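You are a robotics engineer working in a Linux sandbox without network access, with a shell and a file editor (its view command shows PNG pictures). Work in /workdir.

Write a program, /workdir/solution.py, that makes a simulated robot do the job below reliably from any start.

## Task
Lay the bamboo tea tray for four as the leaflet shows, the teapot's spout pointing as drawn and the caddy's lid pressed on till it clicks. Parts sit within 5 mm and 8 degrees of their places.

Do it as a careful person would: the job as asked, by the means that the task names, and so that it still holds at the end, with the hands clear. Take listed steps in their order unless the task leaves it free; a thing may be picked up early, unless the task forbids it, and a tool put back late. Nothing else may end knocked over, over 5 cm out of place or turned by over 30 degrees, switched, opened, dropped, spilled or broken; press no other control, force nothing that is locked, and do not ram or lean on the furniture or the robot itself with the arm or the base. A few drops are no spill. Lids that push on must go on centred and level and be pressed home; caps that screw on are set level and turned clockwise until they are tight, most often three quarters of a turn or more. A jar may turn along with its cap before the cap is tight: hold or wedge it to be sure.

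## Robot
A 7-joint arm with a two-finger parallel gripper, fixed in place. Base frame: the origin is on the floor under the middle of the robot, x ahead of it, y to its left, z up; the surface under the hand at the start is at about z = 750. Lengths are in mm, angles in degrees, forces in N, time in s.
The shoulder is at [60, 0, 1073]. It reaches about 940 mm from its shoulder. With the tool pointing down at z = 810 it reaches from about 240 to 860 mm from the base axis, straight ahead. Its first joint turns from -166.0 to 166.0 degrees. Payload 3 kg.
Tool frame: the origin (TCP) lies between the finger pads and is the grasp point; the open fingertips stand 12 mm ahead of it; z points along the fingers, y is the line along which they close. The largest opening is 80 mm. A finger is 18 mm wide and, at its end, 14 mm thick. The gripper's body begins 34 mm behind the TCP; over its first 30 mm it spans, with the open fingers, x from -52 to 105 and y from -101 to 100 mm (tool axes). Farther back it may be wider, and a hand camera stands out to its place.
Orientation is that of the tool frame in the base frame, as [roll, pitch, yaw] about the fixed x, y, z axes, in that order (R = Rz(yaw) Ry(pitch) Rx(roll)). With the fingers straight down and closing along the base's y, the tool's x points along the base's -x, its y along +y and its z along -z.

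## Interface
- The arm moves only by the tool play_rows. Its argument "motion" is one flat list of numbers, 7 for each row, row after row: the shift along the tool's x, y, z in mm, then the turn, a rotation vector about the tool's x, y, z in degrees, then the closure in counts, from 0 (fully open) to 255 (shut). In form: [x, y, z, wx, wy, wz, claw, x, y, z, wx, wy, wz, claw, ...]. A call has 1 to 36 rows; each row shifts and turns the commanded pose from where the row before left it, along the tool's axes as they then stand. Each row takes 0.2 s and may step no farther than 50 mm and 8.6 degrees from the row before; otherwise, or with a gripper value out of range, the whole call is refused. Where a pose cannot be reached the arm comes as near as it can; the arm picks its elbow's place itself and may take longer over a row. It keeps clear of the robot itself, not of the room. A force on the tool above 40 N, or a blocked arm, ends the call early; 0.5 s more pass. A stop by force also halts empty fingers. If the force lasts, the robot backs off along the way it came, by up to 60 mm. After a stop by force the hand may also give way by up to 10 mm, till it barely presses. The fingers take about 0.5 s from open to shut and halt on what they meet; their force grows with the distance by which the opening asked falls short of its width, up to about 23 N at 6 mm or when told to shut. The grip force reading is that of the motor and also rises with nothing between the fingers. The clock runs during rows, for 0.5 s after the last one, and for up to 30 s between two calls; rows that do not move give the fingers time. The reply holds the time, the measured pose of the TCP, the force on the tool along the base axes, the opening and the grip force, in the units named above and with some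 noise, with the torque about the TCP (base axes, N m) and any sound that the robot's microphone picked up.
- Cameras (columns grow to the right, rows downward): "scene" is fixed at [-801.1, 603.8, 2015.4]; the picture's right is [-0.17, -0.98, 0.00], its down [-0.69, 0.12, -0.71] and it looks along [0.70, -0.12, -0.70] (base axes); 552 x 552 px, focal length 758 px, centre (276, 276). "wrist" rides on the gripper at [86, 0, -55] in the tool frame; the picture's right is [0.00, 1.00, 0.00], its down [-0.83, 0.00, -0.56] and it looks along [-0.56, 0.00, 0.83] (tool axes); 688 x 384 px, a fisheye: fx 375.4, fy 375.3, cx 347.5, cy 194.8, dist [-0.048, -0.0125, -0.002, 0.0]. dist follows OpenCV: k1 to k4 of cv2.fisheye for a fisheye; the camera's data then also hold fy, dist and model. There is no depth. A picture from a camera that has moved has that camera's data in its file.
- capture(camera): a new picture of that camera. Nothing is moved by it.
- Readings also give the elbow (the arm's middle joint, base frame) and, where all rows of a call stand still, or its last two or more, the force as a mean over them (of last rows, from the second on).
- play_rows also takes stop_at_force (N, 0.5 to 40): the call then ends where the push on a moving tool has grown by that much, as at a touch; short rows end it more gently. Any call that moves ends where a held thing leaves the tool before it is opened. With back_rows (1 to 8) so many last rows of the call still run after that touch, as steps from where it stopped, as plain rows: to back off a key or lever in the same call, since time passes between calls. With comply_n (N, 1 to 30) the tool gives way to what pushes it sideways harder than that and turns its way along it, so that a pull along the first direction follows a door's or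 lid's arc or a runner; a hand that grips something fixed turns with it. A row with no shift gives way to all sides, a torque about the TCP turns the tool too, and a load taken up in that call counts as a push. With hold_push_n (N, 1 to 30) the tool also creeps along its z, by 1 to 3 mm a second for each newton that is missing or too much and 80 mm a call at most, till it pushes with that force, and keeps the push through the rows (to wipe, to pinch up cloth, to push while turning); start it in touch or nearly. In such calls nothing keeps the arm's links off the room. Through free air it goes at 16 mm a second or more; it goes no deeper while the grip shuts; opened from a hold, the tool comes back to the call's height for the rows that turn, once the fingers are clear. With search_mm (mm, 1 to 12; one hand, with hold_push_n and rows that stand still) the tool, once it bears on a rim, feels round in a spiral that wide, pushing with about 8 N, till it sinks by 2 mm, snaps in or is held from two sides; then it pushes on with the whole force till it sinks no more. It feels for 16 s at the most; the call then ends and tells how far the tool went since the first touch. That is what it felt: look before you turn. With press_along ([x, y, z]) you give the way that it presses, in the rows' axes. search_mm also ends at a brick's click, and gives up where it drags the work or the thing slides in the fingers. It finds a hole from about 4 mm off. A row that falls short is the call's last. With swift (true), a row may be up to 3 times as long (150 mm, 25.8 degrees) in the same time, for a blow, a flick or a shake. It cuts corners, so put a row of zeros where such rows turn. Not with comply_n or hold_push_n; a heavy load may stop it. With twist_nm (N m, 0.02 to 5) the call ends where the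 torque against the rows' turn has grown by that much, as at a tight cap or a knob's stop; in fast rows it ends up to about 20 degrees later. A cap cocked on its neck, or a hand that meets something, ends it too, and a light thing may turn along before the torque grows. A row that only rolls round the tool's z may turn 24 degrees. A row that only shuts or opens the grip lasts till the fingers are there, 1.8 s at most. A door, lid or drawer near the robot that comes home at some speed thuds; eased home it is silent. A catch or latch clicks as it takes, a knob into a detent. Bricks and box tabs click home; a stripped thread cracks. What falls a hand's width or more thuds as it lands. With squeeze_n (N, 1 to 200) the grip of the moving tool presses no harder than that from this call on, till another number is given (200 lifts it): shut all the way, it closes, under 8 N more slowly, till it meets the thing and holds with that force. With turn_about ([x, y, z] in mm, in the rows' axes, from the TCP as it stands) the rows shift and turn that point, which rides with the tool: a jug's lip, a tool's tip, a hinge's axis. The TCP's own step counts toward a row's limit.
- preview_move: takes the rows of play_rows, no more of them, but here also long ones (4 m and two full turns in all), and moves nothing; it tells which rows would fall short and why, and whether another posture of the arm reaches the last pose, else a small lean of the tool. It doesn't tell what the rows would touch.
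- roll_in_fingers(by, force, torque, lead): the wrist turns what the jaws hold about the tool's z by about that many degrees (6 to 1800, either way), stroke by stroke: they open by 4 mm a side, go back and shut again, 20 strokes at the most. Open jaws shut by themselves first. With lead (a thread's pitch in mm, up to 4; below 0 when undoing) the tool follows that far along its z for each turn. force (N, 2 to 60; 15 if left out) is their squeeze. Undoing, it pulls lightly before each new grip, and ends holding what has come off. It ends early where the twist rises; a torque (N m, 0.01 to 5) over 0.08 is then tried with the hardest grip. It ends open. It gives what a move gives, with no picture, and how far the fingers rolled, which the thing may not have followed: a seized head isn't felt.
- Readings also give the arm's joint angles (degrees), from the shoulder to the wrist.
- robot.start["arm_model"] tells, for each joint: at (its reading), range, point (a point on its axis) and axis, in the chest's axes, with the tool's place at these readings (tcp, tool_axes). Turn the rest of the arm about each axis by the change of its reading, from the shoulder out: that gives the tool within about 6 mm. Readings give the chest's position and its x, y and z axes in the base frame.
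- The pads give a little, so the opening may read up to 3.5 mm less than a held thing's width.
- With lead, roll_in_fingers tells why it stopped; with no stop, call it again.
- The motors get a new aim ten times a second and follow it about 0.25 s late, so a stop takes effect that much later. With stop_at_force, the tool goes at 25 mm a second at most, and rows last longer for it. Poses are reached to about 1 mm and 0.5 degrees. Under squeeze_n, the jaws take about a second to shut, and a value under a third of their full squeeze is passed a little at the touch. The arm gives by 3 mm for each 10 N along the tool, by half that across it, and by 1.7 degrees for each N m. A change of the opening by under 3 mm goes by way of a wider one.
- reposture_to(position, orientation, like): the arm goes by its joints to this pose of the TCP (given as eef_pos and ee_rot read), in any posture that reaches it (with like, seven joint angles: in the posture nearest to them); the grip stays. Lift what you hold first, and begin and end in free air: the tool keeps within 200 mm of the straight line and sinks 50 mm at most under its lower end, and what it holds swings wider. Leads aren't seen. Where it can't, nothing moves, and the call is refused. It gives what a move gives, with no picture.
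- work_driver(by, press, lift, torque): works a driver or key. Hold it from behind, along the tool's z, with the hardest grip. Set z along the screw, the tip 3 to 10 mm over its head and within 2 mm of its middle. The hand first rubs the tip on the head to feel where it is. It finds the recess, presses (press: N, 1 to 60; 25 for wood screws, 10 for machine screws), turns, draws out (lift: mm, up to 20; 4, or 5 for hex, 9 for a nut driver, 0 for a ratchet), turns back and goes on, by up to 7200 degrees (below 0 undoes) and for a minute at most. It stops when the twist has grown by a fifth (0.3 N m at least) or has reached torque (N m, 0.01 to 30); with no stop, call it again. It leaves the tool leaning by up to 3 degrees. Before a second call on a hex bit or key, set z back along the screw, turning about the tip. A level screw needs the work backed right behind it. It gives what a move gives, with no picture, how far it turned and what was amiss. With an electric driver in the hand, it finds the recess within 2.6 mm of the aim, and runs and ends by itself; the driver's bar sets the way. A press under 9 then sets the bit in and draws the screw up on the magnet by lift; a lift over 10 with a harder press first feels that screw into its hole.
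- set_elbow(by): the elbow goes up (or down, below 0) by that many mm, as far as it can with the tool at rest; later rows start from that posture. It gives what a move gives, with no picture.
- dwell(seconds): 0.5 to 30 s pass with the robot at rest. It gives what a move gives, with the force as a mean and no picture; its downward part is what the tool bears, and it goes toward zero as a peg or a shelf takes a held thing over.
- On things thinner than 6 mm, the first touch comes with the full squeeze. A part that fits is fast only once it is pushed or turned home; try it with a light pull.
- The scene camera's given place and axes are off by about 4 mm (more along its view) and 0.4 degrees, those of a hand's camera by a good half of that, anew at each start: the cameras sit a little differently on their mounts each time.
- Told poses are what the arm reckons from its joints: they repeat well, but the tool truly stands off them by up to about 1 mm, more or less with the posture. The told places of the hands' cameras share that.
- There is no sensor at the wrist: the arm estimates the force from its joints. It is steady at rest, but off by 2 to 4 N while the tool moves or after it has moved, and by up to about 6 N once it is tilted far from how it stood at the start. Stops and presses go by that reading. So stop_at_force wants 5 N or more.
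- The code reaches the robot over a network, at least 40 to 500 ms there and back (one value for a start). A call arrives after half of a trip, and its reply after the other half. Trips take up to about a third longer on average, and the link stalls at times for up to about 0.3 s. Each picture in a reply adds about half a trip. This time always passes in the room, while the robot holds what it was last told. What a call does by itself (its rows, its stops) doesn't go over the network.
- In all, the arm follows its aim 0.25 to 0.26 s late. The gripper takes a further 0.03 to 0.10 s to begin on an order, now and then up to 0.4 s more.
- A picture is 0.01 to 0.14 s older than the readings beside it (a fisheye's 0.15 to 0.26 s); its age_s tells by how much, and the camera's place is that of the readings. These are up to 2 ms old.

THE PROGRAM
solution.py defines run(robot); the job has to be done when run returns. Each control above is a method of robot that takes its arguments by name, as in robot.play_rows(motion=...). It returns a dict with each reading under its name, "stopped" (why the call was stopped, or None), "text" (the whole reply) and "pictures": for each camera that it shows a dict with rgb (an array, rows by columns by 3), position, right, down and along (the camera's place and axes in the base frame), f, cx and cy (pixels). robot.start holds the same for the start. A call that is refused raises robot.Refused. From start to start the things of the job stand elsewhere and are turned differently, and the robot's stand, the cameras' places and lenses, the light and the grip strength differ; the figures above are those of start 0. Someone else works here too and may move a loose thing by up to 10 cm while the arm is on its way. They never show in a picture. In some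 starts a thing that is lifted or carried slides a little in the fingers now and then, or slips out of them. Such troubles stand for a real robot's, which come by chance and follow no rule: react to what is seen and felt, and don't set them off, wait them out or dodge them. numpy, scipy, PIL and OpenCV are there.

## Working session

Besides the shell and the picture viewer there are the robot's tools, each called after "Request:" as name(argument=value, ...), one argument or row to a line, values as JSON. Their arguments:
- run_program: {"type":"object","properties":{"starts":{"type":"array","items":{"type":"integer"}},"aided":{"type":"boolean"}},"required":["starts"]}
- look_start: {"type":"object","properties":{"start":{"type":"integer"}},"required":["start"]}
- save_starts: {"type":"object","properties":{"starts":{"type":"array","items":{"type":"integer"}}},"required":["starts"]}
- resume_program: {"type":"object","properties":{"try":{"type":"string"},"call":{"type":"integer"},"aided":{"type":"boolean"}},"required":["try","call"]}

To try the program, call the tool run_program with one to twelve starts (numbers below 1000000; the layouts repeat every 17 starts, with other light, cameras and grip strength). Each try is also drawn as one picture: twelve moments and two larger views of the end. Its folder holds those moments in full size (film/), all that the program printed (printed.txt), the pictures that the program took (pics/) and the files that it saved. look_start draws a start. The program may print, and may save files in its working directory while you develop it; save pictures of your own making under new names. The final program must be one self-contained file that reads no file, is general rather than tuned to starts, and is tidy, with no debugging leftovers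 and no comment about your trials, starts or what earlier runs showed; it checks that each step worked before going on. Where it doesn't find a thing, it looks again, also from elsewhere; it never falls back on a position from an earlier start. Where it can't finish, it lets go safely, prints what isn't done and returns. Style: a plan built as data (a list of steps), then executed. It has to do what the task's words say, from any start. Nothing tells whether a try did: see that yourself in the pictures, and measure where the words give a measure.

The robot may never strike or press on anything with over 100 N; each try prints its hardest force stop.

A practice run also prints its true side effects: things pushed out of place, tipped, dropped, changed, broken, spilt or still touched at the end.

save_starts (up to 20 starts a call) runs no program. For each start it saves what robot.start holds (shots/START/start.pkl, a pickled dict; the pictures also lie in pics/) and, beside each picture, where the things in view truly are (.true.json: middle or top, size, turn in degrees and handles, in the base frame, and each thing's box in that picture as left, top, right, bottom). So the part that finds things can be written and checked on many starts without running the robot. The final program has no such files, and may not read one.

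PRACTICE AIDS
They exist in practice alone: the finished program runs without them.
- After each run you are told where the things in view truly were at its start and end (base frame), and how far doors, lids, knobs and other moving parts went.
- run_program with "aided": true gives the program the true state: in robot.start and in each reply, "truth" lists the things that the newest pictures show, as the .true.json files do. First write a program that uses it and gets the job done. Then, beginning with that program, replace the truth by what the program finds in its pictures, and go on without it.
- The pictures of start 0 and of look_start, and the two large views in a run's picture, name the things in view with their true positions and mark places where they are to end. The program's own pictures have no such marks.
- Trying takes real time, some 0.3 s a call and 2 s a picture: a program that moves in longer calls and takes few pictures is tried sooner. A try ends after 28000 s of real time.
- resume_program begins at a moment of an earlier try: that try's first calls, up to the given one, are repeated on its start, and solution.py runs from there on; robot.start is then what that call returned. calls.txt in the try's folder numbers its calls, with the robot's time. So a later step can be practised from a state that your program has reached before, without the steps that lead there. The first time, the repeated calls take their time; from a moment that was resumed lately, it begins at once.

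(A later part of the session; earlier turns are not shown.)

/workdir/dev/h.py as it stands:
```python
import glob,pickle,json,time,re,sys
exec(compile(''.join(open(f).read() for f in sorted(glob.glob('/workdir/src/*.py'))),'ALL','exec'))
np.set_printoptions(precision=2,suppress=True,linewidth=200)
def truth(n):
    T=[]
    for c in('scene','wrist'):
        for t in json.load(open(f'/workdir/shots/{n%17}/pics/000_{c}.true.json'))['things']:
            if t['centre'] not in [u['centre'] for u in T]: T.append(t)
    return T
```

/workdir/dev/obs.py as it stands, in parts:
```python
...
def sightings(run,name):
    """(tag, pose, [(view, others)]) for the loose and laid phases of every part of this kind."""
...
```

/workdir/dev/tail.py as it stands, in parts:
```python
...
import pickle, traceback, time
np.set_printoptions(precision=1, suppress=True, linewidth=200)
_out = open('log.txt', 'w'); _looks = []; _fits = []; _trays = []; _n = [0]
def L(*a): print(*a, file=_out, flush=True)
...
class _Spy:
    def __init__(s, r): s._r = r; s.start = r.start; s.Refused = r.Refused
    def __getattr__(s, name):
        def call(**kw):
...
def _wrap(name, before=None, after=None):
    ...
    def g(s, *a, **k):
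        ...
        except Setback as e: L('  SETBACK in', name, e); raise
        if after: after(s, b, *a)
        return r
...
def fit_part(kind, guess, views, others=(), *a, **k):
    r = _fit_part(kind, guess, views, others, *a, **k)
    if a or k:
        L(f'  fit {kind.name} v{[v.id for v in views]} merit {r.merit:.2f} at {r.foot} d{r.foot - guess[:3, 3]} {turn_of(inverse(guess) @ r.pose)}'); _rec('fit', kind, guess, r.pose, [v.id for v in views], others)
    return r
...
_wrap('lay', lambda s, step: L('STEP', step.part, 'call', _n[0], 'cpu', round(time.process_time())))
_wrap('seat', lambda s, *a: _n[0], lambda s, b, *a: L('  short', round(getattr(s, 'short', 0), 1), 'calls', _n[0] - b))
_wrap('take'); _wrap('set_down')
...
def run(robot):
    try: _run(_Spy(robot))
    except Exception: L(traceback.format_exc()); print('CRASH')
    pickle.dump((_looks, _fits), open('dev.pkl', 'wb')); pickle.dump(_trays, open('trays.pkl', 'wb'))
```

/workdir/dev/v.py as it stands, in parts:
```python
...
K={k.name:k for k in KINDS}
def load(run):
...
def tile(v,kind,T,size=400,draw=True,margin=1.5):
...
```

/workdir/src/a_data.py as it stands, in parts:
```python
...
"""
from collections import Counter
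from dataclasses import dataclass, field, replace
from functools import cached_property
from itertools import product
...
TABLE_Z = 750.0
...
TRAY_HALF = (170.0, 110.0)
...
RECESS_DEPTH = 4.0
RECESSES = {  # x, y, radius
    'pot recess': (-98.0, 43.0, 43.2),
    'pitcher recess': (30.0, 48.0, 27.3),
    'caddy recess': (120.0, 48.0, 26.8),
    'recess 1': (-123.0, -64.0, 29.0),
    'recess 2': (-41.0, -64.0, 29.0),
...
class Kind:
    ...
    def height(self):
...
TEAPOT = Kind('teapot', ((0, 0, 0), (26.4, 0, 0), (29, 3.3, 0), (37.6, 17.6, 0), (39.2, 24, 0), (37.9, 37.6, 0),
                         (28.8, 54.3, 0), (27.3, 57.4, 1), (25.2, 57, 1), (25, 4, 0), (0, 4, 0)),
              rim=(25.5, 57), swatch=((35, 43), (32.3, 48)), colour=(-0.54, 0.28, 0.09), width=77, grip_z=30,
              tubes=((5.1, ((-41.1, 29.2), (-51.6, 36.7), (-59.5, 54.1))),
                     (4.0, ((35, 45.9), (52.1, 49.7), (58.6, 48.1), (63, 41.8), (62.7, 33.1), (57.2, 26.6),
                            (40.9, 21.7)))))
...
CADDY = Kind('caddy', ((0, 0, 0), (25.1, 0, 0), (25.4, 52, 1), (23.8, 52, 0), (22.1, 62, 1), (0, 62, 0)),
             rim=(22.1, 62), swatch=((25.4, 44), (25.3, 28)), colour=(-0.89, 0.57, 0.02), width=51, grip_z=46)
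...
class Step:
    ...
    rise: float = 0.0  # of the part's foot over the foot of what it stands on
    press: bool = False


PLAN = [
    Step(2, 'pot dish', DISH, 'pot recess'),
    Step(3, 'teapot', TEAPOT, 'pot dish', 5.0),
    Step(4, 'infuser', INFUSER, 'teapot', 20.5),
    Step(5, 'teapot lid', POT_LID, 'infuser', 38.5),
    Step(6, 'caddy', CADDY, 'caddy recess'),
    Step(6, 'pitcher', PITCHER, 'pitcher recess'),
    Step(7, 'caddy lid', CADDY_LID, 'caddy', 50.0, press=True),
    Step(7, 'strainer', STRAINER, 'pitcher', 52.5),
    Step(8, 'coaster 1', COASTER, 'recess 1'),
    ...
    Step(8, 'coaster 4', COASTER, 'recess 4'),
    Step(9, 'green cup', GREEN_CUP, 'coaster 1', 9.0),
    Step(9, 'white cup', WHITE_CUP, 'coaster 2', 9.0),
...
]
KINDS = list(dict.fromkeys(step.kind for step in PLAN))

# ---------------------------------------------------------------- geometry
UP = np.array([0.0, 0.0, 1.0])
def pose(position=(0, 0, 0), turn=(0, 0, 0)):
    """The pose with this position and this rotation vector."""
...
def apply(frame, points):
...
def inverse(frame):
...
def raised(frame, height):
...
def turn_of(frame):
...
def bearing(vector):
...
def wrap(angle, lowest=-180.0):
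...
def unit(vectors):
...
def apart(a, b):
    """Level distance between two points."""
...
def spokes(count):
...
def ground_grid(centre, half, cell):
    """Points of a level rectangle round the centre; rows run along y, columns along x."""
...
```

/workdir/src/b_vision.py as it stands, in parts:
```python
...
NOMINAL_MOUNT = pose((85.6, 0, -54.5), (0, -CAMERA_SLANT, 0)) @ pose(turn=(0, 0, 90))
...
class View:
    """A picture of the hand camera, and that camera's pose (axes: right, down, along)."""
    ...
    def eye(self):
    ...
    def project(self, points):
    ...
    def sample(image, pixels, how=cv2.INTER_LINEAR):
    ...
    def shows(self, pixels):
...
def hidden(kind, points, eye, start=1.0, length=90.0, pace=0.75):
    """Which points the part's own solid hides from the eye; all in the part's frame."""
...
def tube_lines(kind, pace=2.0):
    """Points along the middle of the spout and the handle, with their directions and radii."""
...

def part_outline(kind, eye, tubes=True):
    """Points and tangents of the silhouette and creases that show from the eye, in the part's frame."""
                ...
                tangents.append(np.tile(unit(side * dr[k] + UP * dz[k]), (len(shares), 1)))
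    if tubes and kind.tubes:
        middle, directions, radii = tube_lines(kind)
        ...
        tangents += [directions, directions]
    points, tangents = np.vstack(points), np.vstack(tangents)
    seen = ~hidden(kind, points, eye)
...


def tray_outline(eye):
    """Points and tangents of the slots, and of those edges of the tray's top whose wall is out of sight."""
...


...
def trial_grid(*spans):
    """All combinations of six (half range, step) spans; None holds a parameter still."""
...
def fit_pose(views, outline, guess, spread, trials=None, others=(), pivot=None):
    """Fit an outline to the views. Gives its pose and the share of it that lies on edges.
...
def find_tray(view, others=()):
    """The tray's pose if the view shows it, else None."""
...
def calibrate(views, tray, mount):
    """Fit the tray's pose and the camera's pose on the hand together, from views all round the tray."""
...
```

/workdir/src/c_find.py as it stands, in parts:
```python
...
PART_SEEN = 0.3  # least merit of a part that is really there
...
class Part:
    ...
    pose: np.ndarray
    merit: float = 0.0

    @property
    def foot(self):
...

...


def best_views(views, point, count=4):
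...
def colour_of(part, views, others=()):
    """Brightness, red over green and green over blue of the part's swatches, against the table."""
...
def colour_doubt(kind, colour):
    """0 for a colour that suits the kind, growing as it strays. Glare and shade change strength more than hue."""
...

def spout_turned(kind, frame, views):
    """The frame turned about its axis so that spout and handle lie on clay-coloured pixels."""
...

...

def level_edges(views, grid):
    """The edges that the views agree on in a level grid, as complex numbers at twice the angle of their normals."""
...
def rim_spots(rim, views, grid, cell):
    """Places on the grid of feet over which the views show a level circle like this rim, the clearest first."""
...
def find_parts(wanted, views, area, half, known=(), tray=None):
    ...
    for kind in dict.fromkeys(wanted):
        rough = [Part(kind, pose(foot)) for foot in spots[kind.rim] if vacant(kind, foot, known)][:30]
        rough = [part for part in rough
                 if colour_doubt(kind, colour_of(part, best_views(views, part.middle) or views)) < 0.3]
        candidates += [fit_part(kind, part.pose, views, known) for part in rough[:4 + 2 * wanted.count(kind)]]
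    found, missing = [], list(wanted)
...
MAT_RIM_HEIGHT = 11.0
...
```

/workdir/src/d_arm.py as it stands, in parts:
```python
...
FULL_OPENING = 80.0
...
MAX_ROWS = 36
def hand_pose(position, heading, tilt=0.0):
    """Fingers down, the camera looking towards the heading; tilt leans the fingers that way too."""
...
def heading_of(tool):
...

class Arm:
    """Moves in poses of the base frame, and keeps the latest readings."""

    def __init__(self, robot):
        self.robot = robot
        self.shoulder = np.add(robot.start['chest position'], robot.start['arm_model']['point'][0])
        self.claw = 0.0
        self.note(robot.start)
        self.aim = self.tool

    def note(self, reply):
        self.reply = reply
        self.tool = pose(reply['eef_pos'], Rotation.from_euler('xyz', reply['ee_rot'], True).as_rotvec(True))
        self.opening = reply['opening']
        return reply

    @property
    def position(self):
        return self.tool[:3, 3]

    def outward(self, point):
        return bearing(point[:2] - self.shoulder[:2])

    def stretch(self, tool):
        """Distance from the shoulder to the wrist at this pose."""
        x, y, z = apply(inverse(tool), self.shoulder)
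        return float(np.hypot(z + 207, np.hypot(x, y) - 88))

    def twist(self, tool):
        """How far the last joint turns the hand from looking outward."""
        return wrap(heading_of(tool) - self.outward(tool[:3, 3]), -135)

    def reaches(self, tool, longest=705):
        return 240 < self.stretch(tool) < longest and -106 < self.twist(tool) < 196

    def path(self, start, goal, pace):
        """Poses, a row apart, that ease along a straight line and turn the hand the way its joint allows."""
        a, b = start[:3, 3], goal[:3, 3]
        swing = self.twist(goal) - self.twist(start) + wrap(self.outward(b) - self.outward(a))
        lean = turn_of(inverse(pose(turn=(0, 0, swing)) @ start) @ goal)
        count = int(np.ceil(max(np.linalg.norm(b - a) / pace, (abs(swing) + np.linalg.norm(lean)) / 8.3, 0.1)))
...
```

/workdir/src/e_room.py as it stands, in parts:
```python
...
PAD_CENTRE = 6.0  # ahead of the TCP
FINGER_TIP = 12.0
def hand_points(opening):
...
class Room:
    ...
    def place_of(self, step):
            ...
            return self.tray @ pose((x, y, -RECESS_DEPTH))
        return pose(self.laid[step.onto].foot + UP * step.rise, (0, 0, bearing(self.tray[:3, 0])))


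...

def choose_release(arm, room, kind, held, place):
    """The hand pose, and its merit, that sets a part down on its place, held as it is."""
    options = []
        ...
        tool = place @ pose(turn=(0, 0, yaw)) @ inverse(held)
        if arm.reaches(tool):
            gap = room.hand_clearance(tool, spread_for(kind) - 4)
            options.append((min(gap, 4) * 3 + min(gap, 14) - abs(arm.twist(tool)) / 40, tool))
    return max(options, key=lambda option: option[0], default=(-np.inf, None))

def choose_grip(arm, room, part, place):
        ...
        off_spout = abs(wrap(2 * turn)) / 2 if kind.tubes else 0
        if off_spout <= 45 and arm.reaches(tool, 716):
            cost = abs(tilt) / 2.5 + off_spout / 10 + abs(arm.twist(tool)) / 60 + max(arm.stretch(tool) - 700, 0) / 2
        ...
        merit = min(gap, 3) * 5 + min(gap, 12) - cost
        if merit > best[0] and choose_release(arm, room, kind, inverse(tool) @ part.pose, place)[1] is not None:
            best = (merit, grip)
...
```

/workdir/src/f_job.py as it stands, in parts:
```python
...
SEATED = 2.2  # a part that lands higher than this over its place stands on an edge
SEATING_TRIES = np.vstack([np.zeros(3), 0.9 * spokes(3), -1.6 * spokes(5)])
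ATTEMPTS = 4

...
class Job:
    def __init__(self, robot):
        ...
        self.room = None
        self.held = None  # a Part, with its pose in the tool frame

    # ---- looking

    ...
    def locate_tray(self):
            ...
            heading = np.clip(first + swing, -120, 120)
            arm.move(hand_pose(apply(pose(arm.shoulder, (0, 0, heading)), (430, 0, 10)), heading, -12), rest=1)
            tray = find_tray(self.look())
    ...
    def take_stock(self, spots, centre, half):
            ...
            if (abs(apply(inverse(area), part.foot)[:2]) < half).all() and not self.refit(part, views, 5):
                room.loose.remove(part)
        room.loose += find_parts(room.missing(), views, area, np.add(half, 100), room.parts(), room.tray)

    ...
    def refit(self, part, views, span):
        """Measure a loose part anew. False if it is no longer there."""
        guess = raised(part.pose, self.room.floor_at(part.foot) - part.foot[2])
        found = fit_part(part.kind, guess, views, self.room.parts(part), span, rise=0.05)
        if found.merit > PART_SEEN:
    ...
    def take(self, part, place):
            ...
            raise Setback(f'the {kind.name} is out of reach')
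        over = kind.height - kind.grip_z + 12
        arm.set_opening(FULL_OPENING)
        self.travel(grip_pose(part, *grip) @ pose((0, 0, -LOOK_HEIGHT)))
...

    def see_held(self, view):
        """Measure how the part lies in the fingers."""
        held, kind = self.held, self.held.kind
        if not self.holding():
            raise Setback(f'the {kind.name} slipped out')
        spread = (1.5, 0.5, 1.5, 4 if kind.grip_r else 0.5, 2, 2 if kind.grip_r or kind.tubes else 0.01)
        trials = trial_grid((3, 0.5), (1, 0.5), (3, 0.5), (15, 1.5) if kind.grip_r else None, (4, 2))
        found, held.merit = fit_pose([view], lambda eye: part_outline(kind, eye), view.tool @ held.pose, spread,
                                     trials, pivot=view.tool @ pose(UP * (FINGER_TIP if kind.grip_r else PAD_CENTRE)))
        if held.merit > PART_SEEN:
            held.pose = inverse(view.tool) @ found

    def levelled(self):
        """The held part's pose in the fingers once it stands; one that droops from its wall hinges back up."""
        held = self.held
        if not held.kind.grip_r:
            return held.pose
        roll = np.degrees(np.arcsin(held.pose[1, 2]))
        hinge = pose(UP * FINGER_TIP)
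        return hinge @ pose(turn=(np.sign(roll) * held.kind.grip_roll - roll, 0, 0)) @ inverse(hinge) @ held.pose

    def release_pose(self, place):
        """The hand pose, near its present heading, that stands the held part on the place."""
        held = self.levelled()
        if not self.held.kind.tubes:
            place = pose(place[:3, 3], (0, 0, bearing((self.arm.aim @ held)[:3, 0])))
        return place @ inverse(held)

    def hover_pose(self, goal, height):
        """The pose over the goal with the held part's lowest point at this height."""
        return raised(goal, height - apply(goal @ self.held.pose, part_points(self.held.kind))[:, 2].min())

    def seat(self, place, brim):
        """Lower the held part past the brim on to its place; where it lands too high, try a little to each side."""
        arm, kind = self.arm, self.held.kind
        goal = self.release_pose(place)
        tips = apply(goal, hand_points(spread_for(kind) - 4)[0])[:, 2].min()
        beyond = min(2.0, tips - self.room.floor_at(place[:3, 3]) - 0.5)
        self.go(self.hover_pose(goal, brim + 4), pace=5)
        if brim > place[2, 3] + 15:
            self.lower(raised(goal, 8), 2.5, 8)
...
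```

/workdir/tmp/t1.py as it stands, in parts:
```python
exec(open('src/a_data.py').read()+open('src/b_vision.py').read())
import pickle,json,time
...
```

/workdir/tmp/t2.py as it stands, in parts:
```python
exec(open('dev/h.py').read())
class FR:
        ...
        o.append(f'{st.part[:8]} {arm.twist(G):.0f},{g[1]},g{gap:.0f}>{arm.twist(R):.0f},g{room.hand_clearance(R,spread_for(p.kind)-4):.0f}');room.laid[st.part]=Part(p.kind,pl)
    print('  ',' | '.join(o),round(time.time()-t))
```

View /workdir/tmp/a.png

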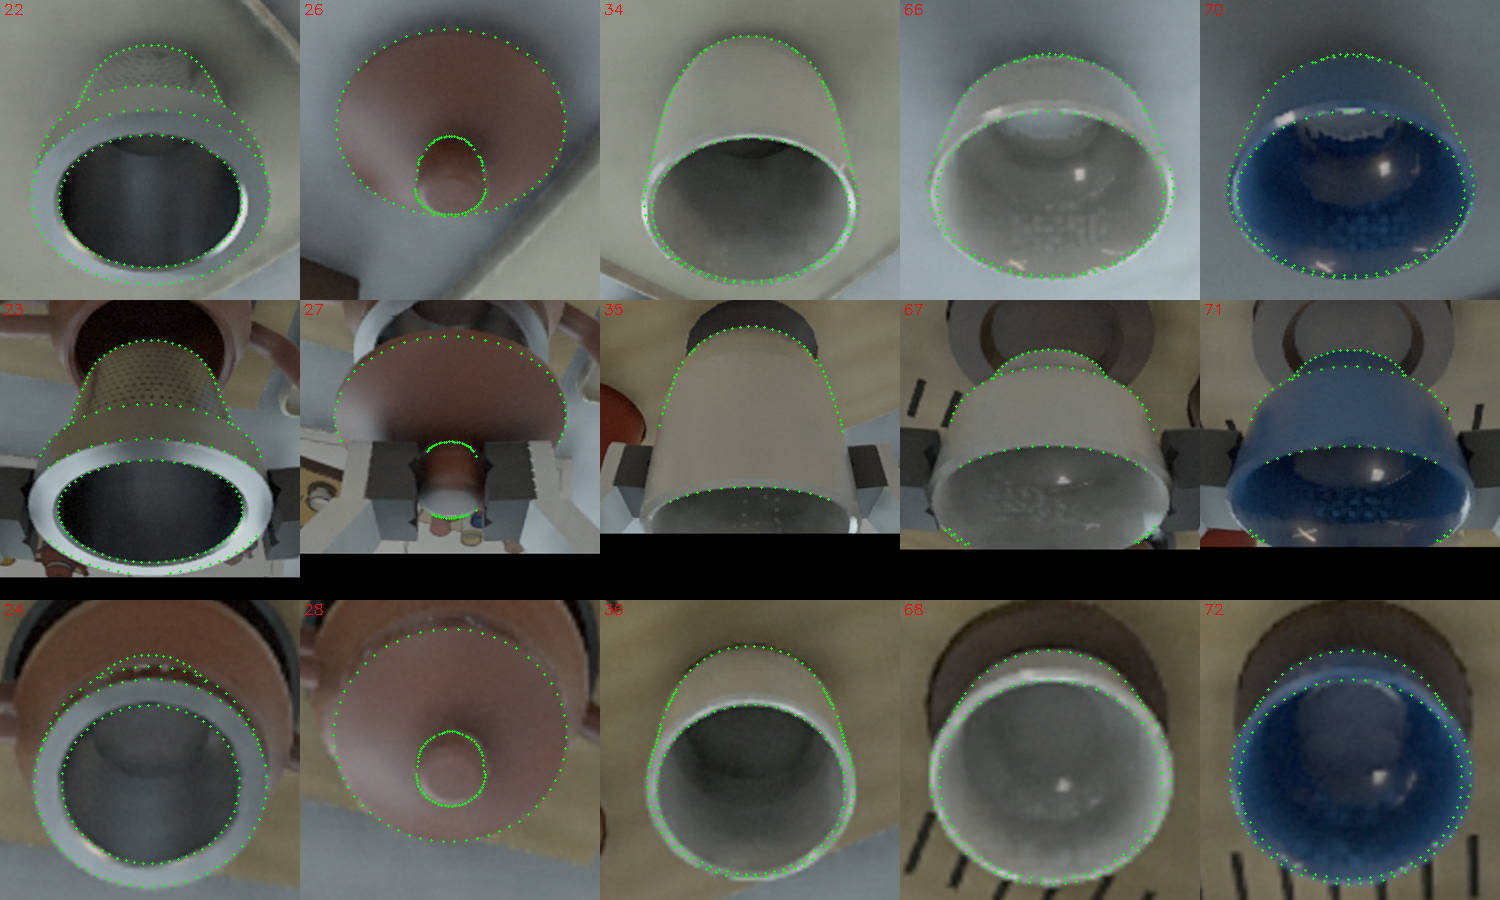

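```bash
cd /workdir && cat > tmp/t9.py <<'E'
exec(open('dev/obs.py').read())
def tube_only(kind,eye):
    middle, directions, radii = tube_lines(kind)
    aside = unit(np.cross(directions, eye - middle)) * radii[:, None]
    P=np.vstack([middle+aside,middle-aside]);D=np.vstack([directions]*2);s=~hidden(kind,P,eye)&(abs((D*unit(eye-P)).sum(1))<.9);return P[s],D[s]
for r in ('008_start1','008_start6','008_start13','006_start0'):
    for tag,T,V in sightings('runs/'+r,'teapot'):
        ty=[t for t in truth(int(r.split('start')[1])) if t['name']==('teapot' if tag=='loose' else 'bamboo tea tray')][0]['yaw']
        if abs(wrap(bearing(T[:3,0])-ty))>90: T=T@pose(turn=(0,0,180))
        o=[]
        for v,oth in V[:9]:
            s=[fit_pose([v],lambda e:tube_only(TEAPOT,e),T@pose(turn=(0,0,f)),(.3,.3,.3,.01,.01,5),trial_grid(*[None]*5,(8,.5)),oth)[1] for f in(0,180)]
            o.append(f'{v.id}:{s[0]:.2f}/{s[1]:.2f}')
        print(r,tag,*o)
E
python3 tmp/t9.py
```

```text
008_start1 loose 6:0.56/0.32 12:0.67/0.10 17:0.65/0.34 18:0.56/0.39
008_start1 laid 20:0.54/0.33 23:0.63/0.19 24:0.62/0.25 27:0.65/0.19 28:0.62/0.28 32:0.37/0.00 40:0.42/0.00 43:0.43/0.00 44:0.51/0.25
008_start6 loose 17:0.82/0.27 18:0.62/0.17
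008_start6 laid 20:0.64/0.25 23:0.58/0.21 24:0.58/0.26 27:0.63/0.22 28:0.65/0.25 32:0.45/0.00 40:0.44/0.00 43:0.48/0.09 44:0.51/0.30
008_start13 loose 6:0.66/0.30 12:0.42/0.17 17:0.60/0.38 18:0.56/0.35
008_start13 laid 20:0.34/0.29 23:0.53/0.17 24:0.57/0.33 27:0.58/0.23 28:0.50/0.31 36:0.44/0.00 43:0.45/0.00 44:0.46/0.27 48:0.59/0.15
006_start0 loose 6:0.66/0.39 16:0.60/0.68 17:0.54/0.52
006_start0 laid 19:0.57/0.75 22:0.68/0.23 23:0.52/0.31 26:0.52/0.23 27:0.56/0.31 31:0.44/0.00 39:0.48/0.00 42:0.44/0.10 43:0.38/0.21
```

```bash
cd /workdir && grep -B1 -A1 'set_' runs/008_start6/log.txt runs/008_start1/log.txt -h | grep -v STEP | sed -E 's/F\[[^]]*\] o[0-9.]* g[0-9.]*//' | cut -c1-100; for s in 1 6 13; do grep -o 'J\[[^]]*\]' runs/008_start$s/log.txt | tr -d 'J[]' | python3 -c "
import sys,numpy as np
a=np.loadtxt(sys.stdin);print(a.min(0),a.max(0))"; done
```

```text
    #259 set_ n0 t447.8 p[458.0, 262.0, 910.6]  J[ 94   7 -60 141  10  36  31] out of reach, approac
  grip [187.5 -30.    1. ] gap 35.3 stretch 701 twist 176
--
    #277 set_ n0 t483.5 p[282.9, 435.7, 940.9]  J[113   2 -50 138   2  41 -81] out of reach, approac
  grip [22.5  0.   1. ] gap 29.5 stretch 703 twist 3
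--
    #295 set_ n0 t514.0 p[342.0, 377.3, 940.8]  J[ 156    7 -102  142   10   40  -22] out of reach, 
  grip [15.  0.  1.] gap 17.4 stretch 550 twist -3
--
    #313 set_ n0 t542.2 p[400.9, 320.4, 941.1]  J[ 150    6 -107  142   10   40   -4] out of reach, 
  grip [7.5 0.  1. ] gap 12.9 stretch 544 twist -19
--
    #68 set_ n0 t151.8 p[435.9, 540.1, 959.8]  J[  48   25    8  100   -4   54 -101] out of reach, a
  grip [90.  0.  1.] gap 50.5 stretch 671 twist 2
[  11.   -4.  -33.   54.  -39.    9. -156.] [ 87.  72.  41. 154.  31.  87.  88.]
[  12.  -61. -125.   50.  -68.    4. -173.] [157.  78.  26. 164.  53.  87.  98.]
[ -25.   -8.  -27.   36.  -69.    5. -154.] [ 45.  88.  32. 160.  24. 107.  87.]
```

```bash
cd /workdir && python3 - <<'E'
s=open('src/d_arm.py').read()
a=s.index("class Arm:")
s=s[:a]+'''class Arm:
    """Moves in poses of the base frame, and keeps the latest readings."""

    def __init__(self, robot):
        self.robot = robot
        self.shoulder = np.add(robot.start['chest position'], robot.start['arm_model']['point'][0])
        self.claw = 0.0
        self.clicks = 0
        self.rests = []
        self.note(robot.start)
        self.aim = self.tool

    def note(self, reply):
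        self.reply = reply
        self.tool = pose(reply['eef_pos'], Rotation.from_euler('xyz', reply['ee_rot'], True).as_rotvec(True))
        self.opening = reply['opening']
        self.clicks += bool(re.search('heard:.*(snap|click)', reply['text']))
        return reply

    @property
    def position(self):
        return self.tool[:3, 3]

    def outward(self, point):
        return bearing(point[:2] - self.shoulder[:2])

    def high_pose(self, heading, tilt=0.0):
        """An easy pose well over everything on the table."""
        return hand_pose(apply(pose(self.shoulder, (0, 0, heading)), (430, 0, 10)), heading, tilt)

    def stretch(self, tool):
        """Distance from the shoulder to the wrist at this pose."""
        x, y, z = apply(inverse(tool), self.shoulder)
        return float(np.hypot(z + 207, np.hypot(x, y) - 88))

    def twist(self, tool):
        """How far the last joint turns the hand from looking outward."""
        return wrap(heading_of(tool) - self.outward(tool[:3, 3]), -135)

    def reaches(self, tool, spare=0.0):
        return 235 + spare < self.stretch(tool) < 716 - 2 * spare and -112 + spare < self.twist(tool) < 202 - spare

    def path(self, start, goal, pace):
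        """Poses, a row apart, that ease along a straight line and turn the hand the way its joint allows."""
        a, b = start[:3, 3], goal[:3, 3]
        swing = self.twist(goal) - self.twist(start) + wrap(self.outward(b) - self.outward(a))
        lean = turn_of(inverse(pose(turn=(0, 0, swing)) @ start) @ goal)
        count = int(np.ceil(max(np.linalg.norm(b - a) / pace, (abs(swing) + np.linalg.norm(lean)) / 8.3, 0.1)))
        speeds = np.convolve(np.ones(count), np.ones(min(count, 3)))
        upright = pose(-a) @ start
        return [pose(a + share * (b - a), (0, 0, share * swing)) @ upright @ pose(turn=share * lean)
                for share in np.cumsum(speeds) / speeds.sum()]

    def play(self, poses, **options):
        """Go through the poses. False if the call was stopped."""
        line, rows = [self.aim, *poses], []
        for start, goal in zip(line, poses):
            shift = inverse(start) @ goal
            rows += [*shift[:3, 3], *turn_of(shift), self.claw]
        reply = self.note(self.robot.play_rows(motion=[float(value) for value in rows], **options))
        if not reply['stopped']:
            self.aim = poses[-1]
        elif "on the row's line" in reply['text']:
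            passed = [tool for start, goal in zip(line, poses) for tool in self.path(start, goal, 0.2)]
            self.aim = min(passed, key=lambda tool: np.linalg.norm(tool[:3, 3] - self.position))
        else:
            self.aim, self.rests = self.tool, []
        return not reply['stopped']

    def move(self, *goals, pace=45.0, rest=False, **options):
        """Go through the goals, at so many millimetres a row; `rest` is for a halt in free air. False if stopped."""
        poses = [self.aim]
        for goal in goals:
            poses += self.path(poses[-1], goal, pace)
        poses = poses[1:] + poses[-1:] * rest
        arrived = all(self.play(poses[k:k + MAX_ROWS], **options) for k in range(0, len(poses), MAX_ROWS))
        if arrived and rest:
            self.reckon()
        return arrived

    def reckon(self):
        """Rows are relative, so errors would add up: lay the aims of the latest halts over the poses measured there."""
        marks = np.vstack([np.zeros(3), 100 * np.eye(3)])
        latest = apply(self.aim, marks), apply(self.tool, marks)
        self.rests = self.rests[-11:] * bool(abs(np.subtract(*latest)).max() < 2) + [latest]
        aimed, measured = (np.vstack(rows) for rows in zip(*self.rests))
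        turn = Rotation.align_vectors(measured - measured.mean(0), aimed - aimed.mean(0))[0]
        fix = pose(measured.mean(0), turn.as_rotvec(True)) @ pose(-aimed.mean(0))
        self.aim = fix @ self.aim
        self.rests = [(apply(fix, aimed), measured) for aimed, measured in self.rests]

    def set_opening(self, opening):
        """The fingers go to this opening with the next move."""
        self.claw = float(np.clip(255 * (1 - opening / FULL_OPENING), 0, 255))

    def fingers(self, opening):
        self.set_opening(opening)
        self.play([self.aim] * 2)

    @property
    def contorted(self):
        return abs(self.reply['joint angles'][2]) > 50

    def straighten(self):
        """Bring the elbow back over the line from shoulder to hand. For a high pose only."""
        like = [self.outward(self.position), -15, 0, 135, 0, 60, 0]
        angles = Rotation.from_matrix(self.aim[:3, :3]).as_euler('xyz', True)
        self.note(self.robot.reposture_to(position=self.aim[:3, 3].tolist(), orientation=angles.tolist(), like=like))
        self.aim, self.rests = self.tool, []
'''
open('src/d_arm.py','w').write(s)

s=open('src/a_data.py').read()
s=s.replace("from collections","import re\nfrom collections")
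s=s.replace("""    press: bool = False
""","""    slack: float = 0.0  # how far it may stand off the middle of that, to be nearer the middle of the recess
    press: bool = False
""")
s=s.replace("'pot dish', 5.0)","'pot dish', 5.0, 1.5)").replace("'infuser', 38.5)","'infuser', 38.5, 0.8)").replace("'caddy', 50.0, press","'caddy', 51.7, press").replace("'pitcher', 52.5)","'pitcher', 53.0)").replace("', 9.0),","', 9.0, 0.5),")
open('src/a_data.py','w').write(s)

s=open('src/b_vision.py').read()
a=s.index("def part_outline");b=s.index("def tray_outline")
body=s[a:b]
body=body.replace("def part_outline(kind, eye, tubes=True):","def body_outline(kind, eye):")
c=body.index("    if tubes and kind.tubes");d=body.index("    points, tangents = np.vstack")
body=body[:c]+body[d:]
body+='''def tube_outline(kind, eye):
    """The same for spout and handle, leaving out what is seen end on."""
    middle, directions, radii = tube_lines(kind)
    aside = np.cross(directions, unit(eye - middle))
    points = np.vstack([middle + side * unit(aside) * radii[:, None] for side in (1, -1)])
    seen = np.tile(np.linalg.norm(aside, axis=1) > 0.4, 2) & ~hidden(kind, points, eye)
    return points[seen], np.tile(directions, (2, 1))[seen]


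def part_outline(kind, eye):
    return tuple(np.vstack(rows) for rows in zip(body_outline(kind, eye), tube_outline(kind, eye)))


'''
s=s[:a]+body+s[b:]
open('src/b_vision.py','w').write(s)
s=open('src/a_data.py').read()
s=s.replace("import cached_property","import cached_property, partial")
open('src/a_data.py','w').write(s)

s=open('src/c_find.py').read()
a=s.index("def spout_turned");b=s.index("def level_edges")
s=s[:a]+'''def spout_turned(kind, frame, views, others, trust):
    """The frame turned about its axis till spout and handle lie on clay-coloured pixels, the right way round.

    From in line with them the two look alike; `trust` is the evidence it takes to overrule the frame as given.
    """
    line = tube_lines(kind)[0]
    line = line[np.hypot(line[:, 0], line[:, 1]) > kind.radius + 6]
    yaws = np.arange(0, 360, 2)
    points = np.array([apply(frame @ pose(turn=(0, 0, yaw)), line) for yaw in yaws])
    scores = np.zeros(len(yaws))
    for view in views:
        pixels = view.project(points)
        tone = view.sample(view.tone, pixels) - view.white
        redness = tone[..., 0] - tone[..., 1] - 0.4 * np.maximum(tone[..., 1] - tone[..., 2], 0)
        scores += (np.clip(redness - 0.1, -0.1, 0.1) * view.shows(pixels)).sum(1)
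    best = yaws[gaussian_filter1d(scores, 1.5, mode='wrap').argmax()]
    fits = [fit_pose(views, partial(tube_outline, kind), frame @ pose(turn=(0, 0, yaw)), (0.2, 0.2, 0.2, 0.01, 0.01, 5),
                     trial_grid(*[None] * 5, (8, 0.5)), others) for yaw in (0, best, best + 180)]
    return max(fits, key=lambda fit: fit[1] + trust * (fit[0][:3, 0] @ frame[:3, 0] > 0.95))[0]


def fit_part(kind, guess, views, others=(), span=4.0, rise=0.05, trust=0.25):
    """The part of this kind that the views show within `span` of the guess, and within about `rise` of its height."""
    views = best_views(views, apply(guess, UP * kind.height / 2))
    if not views:
        return Part(kind, guess)
    trials = trial_grid((span, 0.5), (span, 0.5), (2, 2) if rise > 1 else None)
    found, support = fit_pose(views, partial(body_outline, kind), guess, (10, 10, rise, 0.01, 0.01, 0.01), trials, others)
    if kind.tubes and support > 0.25:
        found = spout_turned(kind, found, views, others, trust)
    part = Part(kind, found, support)
    part.merit = support - colour_doubt(kind, colour_of(part, views, others))
    return part


'''+s[b:]
s=s.replace("""    merit: float = 0.0
""","""    support: float = 0.0  # the share of its outline that lay on edges
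    merit: float = 0.0  # that, less the doubt about its colour
""")
s=s.replace("""        candidates += [fit_part(kind, part.pose, views, known) for part in rough[:4 + 2 * wanted.count(kind)]]""","""        candidates += [fit_part(kind, part.pose, views, known, rise=1.5, trust=0)
                       for part in rough[:4 + 2 * wanted.count(kind)]]""")
open('src/c_find.py','w').write(s)

s=open('src/e_room.py').read()
s=s.replace("""        return pose(self.laid[step.onto].foot + UP * step.rise, (0, 0, bearing(self.tray[:3, 0])))
""","""        base, lowest = self.laid[step.onto], step
        while lowest.onto not in RECESSES:
            lowest = STEP_OF[lowest.onto]
        inward = (self.place_of(lowest)[:3, 3] - base.foot) * (1, 1, 0)
        inward = unit(inward) * min(np.linalg.norm(inward), step.slack)
        return pose(base.foot + inward + UP * step.rise, (0, 0, bearing(self.tray[:3, 0])))
""")
s=s.replace("def choose_release(arm, room, kind, held, place):","def choose_release(arm, room, kind, held, place, spare=0.0):").replace("        if arm.reaches(tool):\n","        if arm.reaches(tool, spare):\n")
s=s.replace('''"""The hand pose, and its merit, that sets''','''"""The best hand pose, or None, that sets''').replace("default=(-np.inf, None))","default=(0, None))[1]")
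s=s.replace("arm.reaches(tool, 716)","arm.reaches(tool, 1)").replace("place)[1] is not None","place, 5) is not None")
open('src/e_room.py','w').write(s)
s=open('src/a_data.py').read()
s=s.replace("KINDS = list(dict.fromkeys(step.kind for step in PLAN))","STEP_OF = {step.part: step for step in PLAN}")
open('src/a_data.py','w').write(s)
s=open('dev/h.py').read()
s=s.replace("np.set_printoptions","KINDS = list(dict.fromkeys(step.kind for step in PLAN))\nnp.set_printoptions")
open('dev/h.py','w').write(s)

s=open('src/f_job.py').read()
s=s.replace("rest=1","rest=True").replace("span, rise=0.05)","span)")
s=s.replace("hand_pose(apply(pose(arm.shoulder, (0, 0, heading)), (430, 0, 10)), heading, -12)","arm.high_pose(heading, -12)")
s=s.replace("SEATING_TRIES = np.vstack([np.zeros(3), 0.9 * spokes(3), -1.6 * spokes(5)])\n","""SEATING_ROUNDS = (np.zeros((1, 3)), np.vstack([np.zeros(3), 0.9 * spokes(3), -1.6 * spokes(5), np.zeros(3)]))
DISH_DIP = 4.5  # degrees by which the dish goes in far edge first, so that the outer finger clears the tray
WITHIN = 2.6  # of its place, for a part to count as laid
WITHIN_TURN = 4.0
""")
s=s.replace("""        self.held = None  # a Part, with its pose in the tool frame
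""","""        self.held = None  # a Part, with its pose in the tool frame
        self.origin = None  # the pose from which the latest part was to be taken
""")
a=s.index("    def see_held")
s=s[:a]+'''    def see_held(self, view):
        """Measure how the part lies in the fingers, where it may have slid or swung."""
        held, kind = self.held, self.held.kind
        if not self.holding():
            raise Setback(f'the {kind.name} slipped out')
        pads = view.tool @ pose(UP * (FINGER_TIP if kind.grip_r else PAD_CENTRE))

        def fit(swing, slide):
            spread = (slide / 3, 0.5, slide / 3, 4 if kind.grip_r else 0.5, slide / 2, 2 if kind.grip_r or kind.tubes else 0.3)
            trials = trial_grid((slide, slide / 8), (1, 1), (slide, slide / 8), (15, 1.5) if kind.grip_r else None, (4, 2))
            guess = pads @ pose(turn=(0, swing, 0)) @ inverse(pads) @ view.tool @ held.pose
            found, support = fit_pose([view], partial(part_outline, kind), guess, spread, trials, pivot=pads)
            return support - slide / 80, found

        held.merit, found = max([fit(0, 2)] + [fit(swing, 9) for swing in range(-24, 25, 8)], key=lambda fit: fit[0])
        if held.merit > PART_SEEN:
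            held.pose = inverse(view.tool) @ found

    def release_pose(self, place):
        """The hand pose, near its present heading, that stands the held part on the place."""
        held, kind = self.held.pose, self.held.kind
        if not kind.tubes:
            place = pose(place[:3, 3], (0, 0, bearing((self.arm.aim @ held)[:3, 0])))
        goal = place @ inverse(held)
        if kind.grip_r:
            away = unit((place[:3, 3] - goal[:3, 3]) * (1, 1, 0))
            far_edge = place[:3, 3] + away * kind.profile[1][0]
            goal = pose(far_edge, DISH_DIP * np.cross(UP, away)) @ pose(-far_edge) @ goal
        return goal

    def hover_pose(self, goal, height):
        """The pose over the goal with the held part's lowest point at this height."""
        return raised(goal, height - apply(goal @ self.held.pose, part_points(self.held.kind))[:, 2].min())

    def seat(self, place, brim, tries):
        """Lower the held part past the brim on to its place, at each of the tries till it sinks home.

        Gives the height over its place at which it stands.
        """
        arm, kind = self.arm, self.held.kind
        goal, proud = self.release_pose(place), None
        self.go(self.hover_pose(goal, brim + 5), pace=5, rest=True)
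        if brim > place[2, 3] + 15:
            self.lower(raised(goal, 8), 2, 8)
        for aside in tries:
            aimed = pose(aside) @ goal
            if proud is not None:
                self.go(raised(aimed, proud + 2.5), pace=2)
            self.lower(raised(aimed, -0.5 if kind.grip_r else -6), 1, 6)
            proud = arm.position[2] - goal[2, 3]
            if proud < SEATED:
                break
        return proud

    def let_go(self):
        """Open the fingers without leaning on anything, and draw them up clear of the part."""
        arm, kind = self.arm, self.held.kind
        opening = spread_for(kind) - (0 if kind.tubes else 4)
        tips = apply(arm.tool, hand_points(opening)[0])[:, 2].min() - self.room.floor_at(arm.position)
        arm.move(raised(arm.aim, max(arm.position[2] - arm.aim[2, 3], 0) + max(1 - tips, 0)))
        arm.fingers(opening)
        self.held = None
        way = kind.height - kind.grip_z + 20
        self.go(arm.aim @ pose((0, 0, -way)) if kind.grip_r else raised(arm.aim, way), pace=6)

    def set_down(self, step):
        arm, room = self.arm, self.room
        depth = RECESS_DEPTH if step.onto in RECESSES else room.laid[step.onto].kind.height - step.rise
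        for tries in SEATING_ROUNDS:
            place = room.place_of(step)
            goal = choose_release(arm, room, step.kind, self.held.pose, place)
            if goal is None:
                raise Setback(f'the {step.kind.name} cannot be brought to its place as it is held')
            self.travel(self.hover_pose(goal, place[2, 3] + depth + 20))
            view = self.look()
            self.see_held(view)
            self.follow_tray(view)
            place = room.place_of(step)
            proud = self.seat(raised(place, step.press), place[2, 3] + depth, tries)
            if proud < SEATED:
                break
        if not -4.5 < proud < 5.5:
            raise Setback(f'the {step.kind.name} came to rest {proud:.0f} mm over its place')
        self.let_go()

    def press(self, step, clicks):
        """Press the lid home with the fingertips, harder if need be, till more than so many clicks have been heard."""
        arm = self.arm
        top = hand_pose(self.room.place_of(step)[:3, 3] + UP * (step.kind.height + FINGER_TIP), heading_of(arm.aim))
        self.go(raised(arm.aim, 12), raised(top, 20), pace=15)
        arm.fingers(16)
        self.go(raised(top, 8), pace=4, rest=True)
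        self.lower(raised(top, -16), 1, 18)
        if arm.clicks == clicks:
            self.lower(raised(arm.aim, -12), 1, 14)
        self.go(raised(top, 10), pace=4)
        if arm.clicks == clicks:
            raise Setback(f'the {step.kind.name} did not click')

    def check(self, step, views):
        """Enter the step's part as laid if the views show it on its place, else as loose if they show it near there."""
        room = self.room
        place = room.place_of(step)
        part = fit_part(step.kind, place, views, room.parts(), 8, trust=0.08)
        turn = abs(wrap(bearing(part.pose[:3, 0]) - bearing(place[:3, 0])))
        if part.support > LAID_SEEN and apart(part.foot, place[:3, 3]) < WITHIN and turn < WITHIN_TURN:
            room.laid[step.part] = part
        elif part.support > PART_SEEN:
            room.loose.append(part)
        return step.part in room.laid

    def check_pose(self, step):
        """A pose that looks down on the step's place, from the side of the spout if there is one."""
        arm, place = self.arm, self.room.place_of(step)
        heading = bearing(place[:3, 1]) if step.kind.tubes else heading_of(arm.aim)
        return hand_pose(place[:3, 3] + UP * (step.kind.height + LOOK_HEIGHT), heading)

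    def lay(self, step):
        """One try at a step, from finding its part to seeing it on its place."""
        arm, room = self.arm, self.room
        if step.kind in room.missing():
            self.search_everywhere()
        place = room.place_of(step)
        parts = [part for part in room.loose if part.kind is step.kind]
        if not parts:
            raise Setback(f'the {step.kind.name} was not found')
        if arm.contorted:
            self.travel(arm.high_pose(arm.outward(arm.position)))
            arm.straighten()
        self.take(min(parts, key=lambda part: apart(part.foot, place[:3, 3])), place)
        clicks = arm.clicks
        self.set_down(step)
        if step.press:
            self.press(step, clicks)
        self.go(raised(arm.aim, 20))
        arm.set_opening(FULL_OPENING)
        self.travel(self.check_pose(step))
        view = self.look()
        self.follow_tray(view)
        if not self.check(step, [view]):
            raise Setback(f'the {step.kind.name} does not sit on its place')

    def put_back(self):
        """Stand the held part where it was taken from."""
        goal = choose_release(self.arm, self.room, self.held.kind, self.held.pose, self.origin)
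        self.travel(raised(goal, 15))
        self.lower(raised(goal, -6), 1, 6)
        kind = self.held.kind
        self.let_go()
        self.room.loose.append(Part(kind, self.origin))

    def recover(self):
        """Free the hand after a setback, and see how things stand."""
        arm = self.arm
        if self.holding():
            self.put_back()
        point = arm.position
        self.held = None
        arm.fingers(arm.opening + 10)
        self.go(raised(arm.aim, 60), pace=10)
        self.search_round(point)

    def work(self, plan):
        tries = Counter()
        for step in plan:
            while step.part not in self.room.laid and tries[step] < ATTEMPTS and step.onto in (*RECESSES, *self.room.laid):
                tries[step] += 1
                try:
                    self.lay(step)
                except Setback as setback:
                    print(f'{step.part}: {setback}')
                    if 'not found' in str(setback):
                        break
                    self.recover()


def run(robot):
    job = Job(robot)
    job.survey()
    job.work(PLAN)
'''
s=s.replace("""        over = kind.height - kind.grip_z + 12
        arm.set_opening(FULL_OPENING)""","""        over = kind.height - kind.grip_z + 12
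        arm.set_opening(FULL_OPENING)""").replace("""        room.loose.remove(part)
        self.go(raised(arm.aim, 45""","""        self.origin = part.pose
        room.loose.remove(part)
        self.go(raised(arm.aim, 45""").replace("WITHIN_TURN = 4.0\n","WITHIN_TURN = 4.0\nLAID_SEEN = 0.2  # least support of a part that is where it is expected\n")
s=s.replace("""        guess = raised(part.pose, self.room.floor_at(part.foot) - part.foot[2])
""","""        sink = self.room.floor_at(part.foot) - part.foot[2]
        guess = raised(part.pose, sink) if part.foot[2] < TABLE_Z + MAT_RIM_HEIGHT else part.pose
""")
open('src/f_job.py','w').write(s)

s=open('dev/tail.py').read()
s=s.replace("if after: after(s, b, *a)","s._r = r\n        if after: after(s, b, *a)").replace("round(getattr(s, 'short', 0), 1)","round(s._r, 1)")
s=s.replace("    if a or k:\n","    if k.get('trust', 1):\n").replace("merit {r.merit:.2f} at","merit {r.merit if 'trust' not in k else r.support:.2f} at")
s=s.replace("L(traceback.format_exc())","L(traceback.format_exc(-2))")
open('dev/tail.py','w').write(s)
E
cat src/*.py dev/tail.py > solution.py; sed -i 's/^def take_dummy//' tmp/t2.py; python3 - <<'E'
s=open('/workdir/tmp/t2.py').read()
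s=s.replace("pl)[1]","pl)").replace("print('  ',' | '.join(o),round(time.time()-t))","print('   ',round(time.time()-t))").replace("o=[]\n","o=[];print([(round(bearing(p.pose[:3,0])),[t['yaw'] for t in T if t['name']=='teapot']) for p in room.loose if p.kind.tubes],[round(p.merit,2) for p in room.loose if p.kind is CADDY])\n")
open('/workdir/tmp/t2.py','w').write(s)
E
python3 tmp/t2.py
```

```text
1 0.873351261016196 (-14.0, 182.0, -12) [(312.0, -78.0, -1), (-325.0, -67.0, 0)] 16 0.5002850063165194 6.892170667648315
[(-45, [-45.0])] [0.69]
    4
10 0.881807119864689 (76.0, 213.0, -1) [(-317.0, -45.0, 1), (320.0, -40.0, 0)] 16 0.5019942331437338 7.160095691680908
[(-2, [-2.0])] [0.59]
    5
11 0.8872828461646631 (53.0, 216.0, 4) [(-318.0, -40.0, 0), (320.0, -40.0, 0)] 16 0.5048298539321259 7.353121757507324
[(-90, [-90.0])] [0.62]
    4
13 0.851761394630616 (90.0, 219.0, 10) [(-318.0, -42.0, 0), (320.0, -40.0, 0)] 15 0.4812717388975244 7.017658472061157
[(-90, [-90.0])] [0.54]Traceback (most recent call last):
  File "/workdir/tmp/t2.py", line 15, in <module>
    pl=room.place_of(st);p=[p for p in room.loose if p.kind is st.kind][0];g=choose_grip(arm,room,p,pl);G=grip_pose(p,*g);gap=room.hand_clearance(G,spread_for(p.kind),p)
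                           ~~~~~~~~~~~~~~~~~~~~~~~~~~~~~~~~~~~~~~~~~~~~^^^
IndexError: list index out of range
```

```bash
cd /workdir && cat > tmp/t10.py <<'E'
exec(open('dev/v.py').read())
old=pickle.load(open('tmp/rooms.pkl','rb'))
for f in sorted(glob.glob('runs/00[45]*/log.pkl')):
    n=int(re.search(r'start(\d+)',f)[1]);L=pickle.load(open(f,'rb'))
    if n==12: continue
    V=[View(p,t,o) for _,p,t,o in L]
    tray,m2,sup=calibrate(V[:4],find_tray(V[0]),NOMINAL_MOUNT)
    V=[View(p,t,o,m2) for _,p,t,o in L];area=tray@pose((0,20,-30));grid=apply(area,ground_grid(0,SURVEY_HALF,2.))
    S={};o=[]
    for name,T in old[n][3]:
        k=K[name]
        if k.rim not in S: S[k.rim]=[s for s in rim_spots(k.rim,V,grid,2.) if not (abs(apply(inverse(tray), s)[:2]) < np.add(TRAY_HALF, 10)).all()]
        d=np.linalg.norm(np.array(S[k.rim])[:,:2]-T[:2,3],axis=1);j=d.argmin()
        doubts=[colour_doubt(k,colour_of(Part(k,pose(s)),best_views(V,s) or V)) for s in S[k.rim][:j+1]]
        p=fit_part(k,pose(S[k.rim][j]),V,rise=1.5,trust=0)
        if j>9 or d[j]>3 or p.merit<.5 or doubts[-1]>.1: o.append(f'{name} rank{j}/{sum(np.array(doubts)<.3)} d{d[j]:.0f} doubt{doubts[-1]:.2f} m{p.merit:.2f};')
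    print(n,*o)
E
python3 tmp/t10.py
```

```text
1 infuser rank0/1 d3 doubt0.00 m0.60;
10 white cup rank2/2 d3 doubt0.00 m0.69;
11 white cup rank2/1 d4 doubt0.00 m0.62; blue cup rank1/1 d3 doubt0.00 m0.57;
13 caddy rank6/2 d3 doubt0.00 m0.54; coaster rank3/4 d4 doubt0.00 m0.56; pot dish rank0/1 d1 doubt0.00 m0.48; white cup rank2/1 d4 doubt0.00 m0.52; yellow cup rank1/1 d2 doubt0.00 m0.50; infuser rank0/1 d4 doubt0.00 m0.50; teapot lid rank9/7 d2 doubt0.00 m0.43; teapot rank0/1 d2 doubt0.00 m0.49;
2 infuser rank0/1 d3 doubt0.00 m0.56; white cup rank2/1 d4 doubt0.00 m0.57; teapot lid rank7/6 d1 doubt0.00 m0.48; strainer rank0/1 d5 doubt0.00 m0.58; blue cup rank1/1 d2 doubt0.00 m0.47; teapot rank0/1 d0 doubt0.00 m0.48;
6 green cup rank2/1 d0 doubt0.00 m0.48; teapot lid rank4/4 d1 doubt0.00 m0.44; white cup rank3/2 d1 doubt0.00 m0.47;
```

```bash
cd /workdir && sed -i 's/rough\[:4 + 2 \* wanted/rough[:12 + 2 * wanted/; s/known)\]\[:30\]/known)][:45]/' src/c_find.py && cat src/*.py dev/tail.py > solution.py
```

```text
(no output)
```

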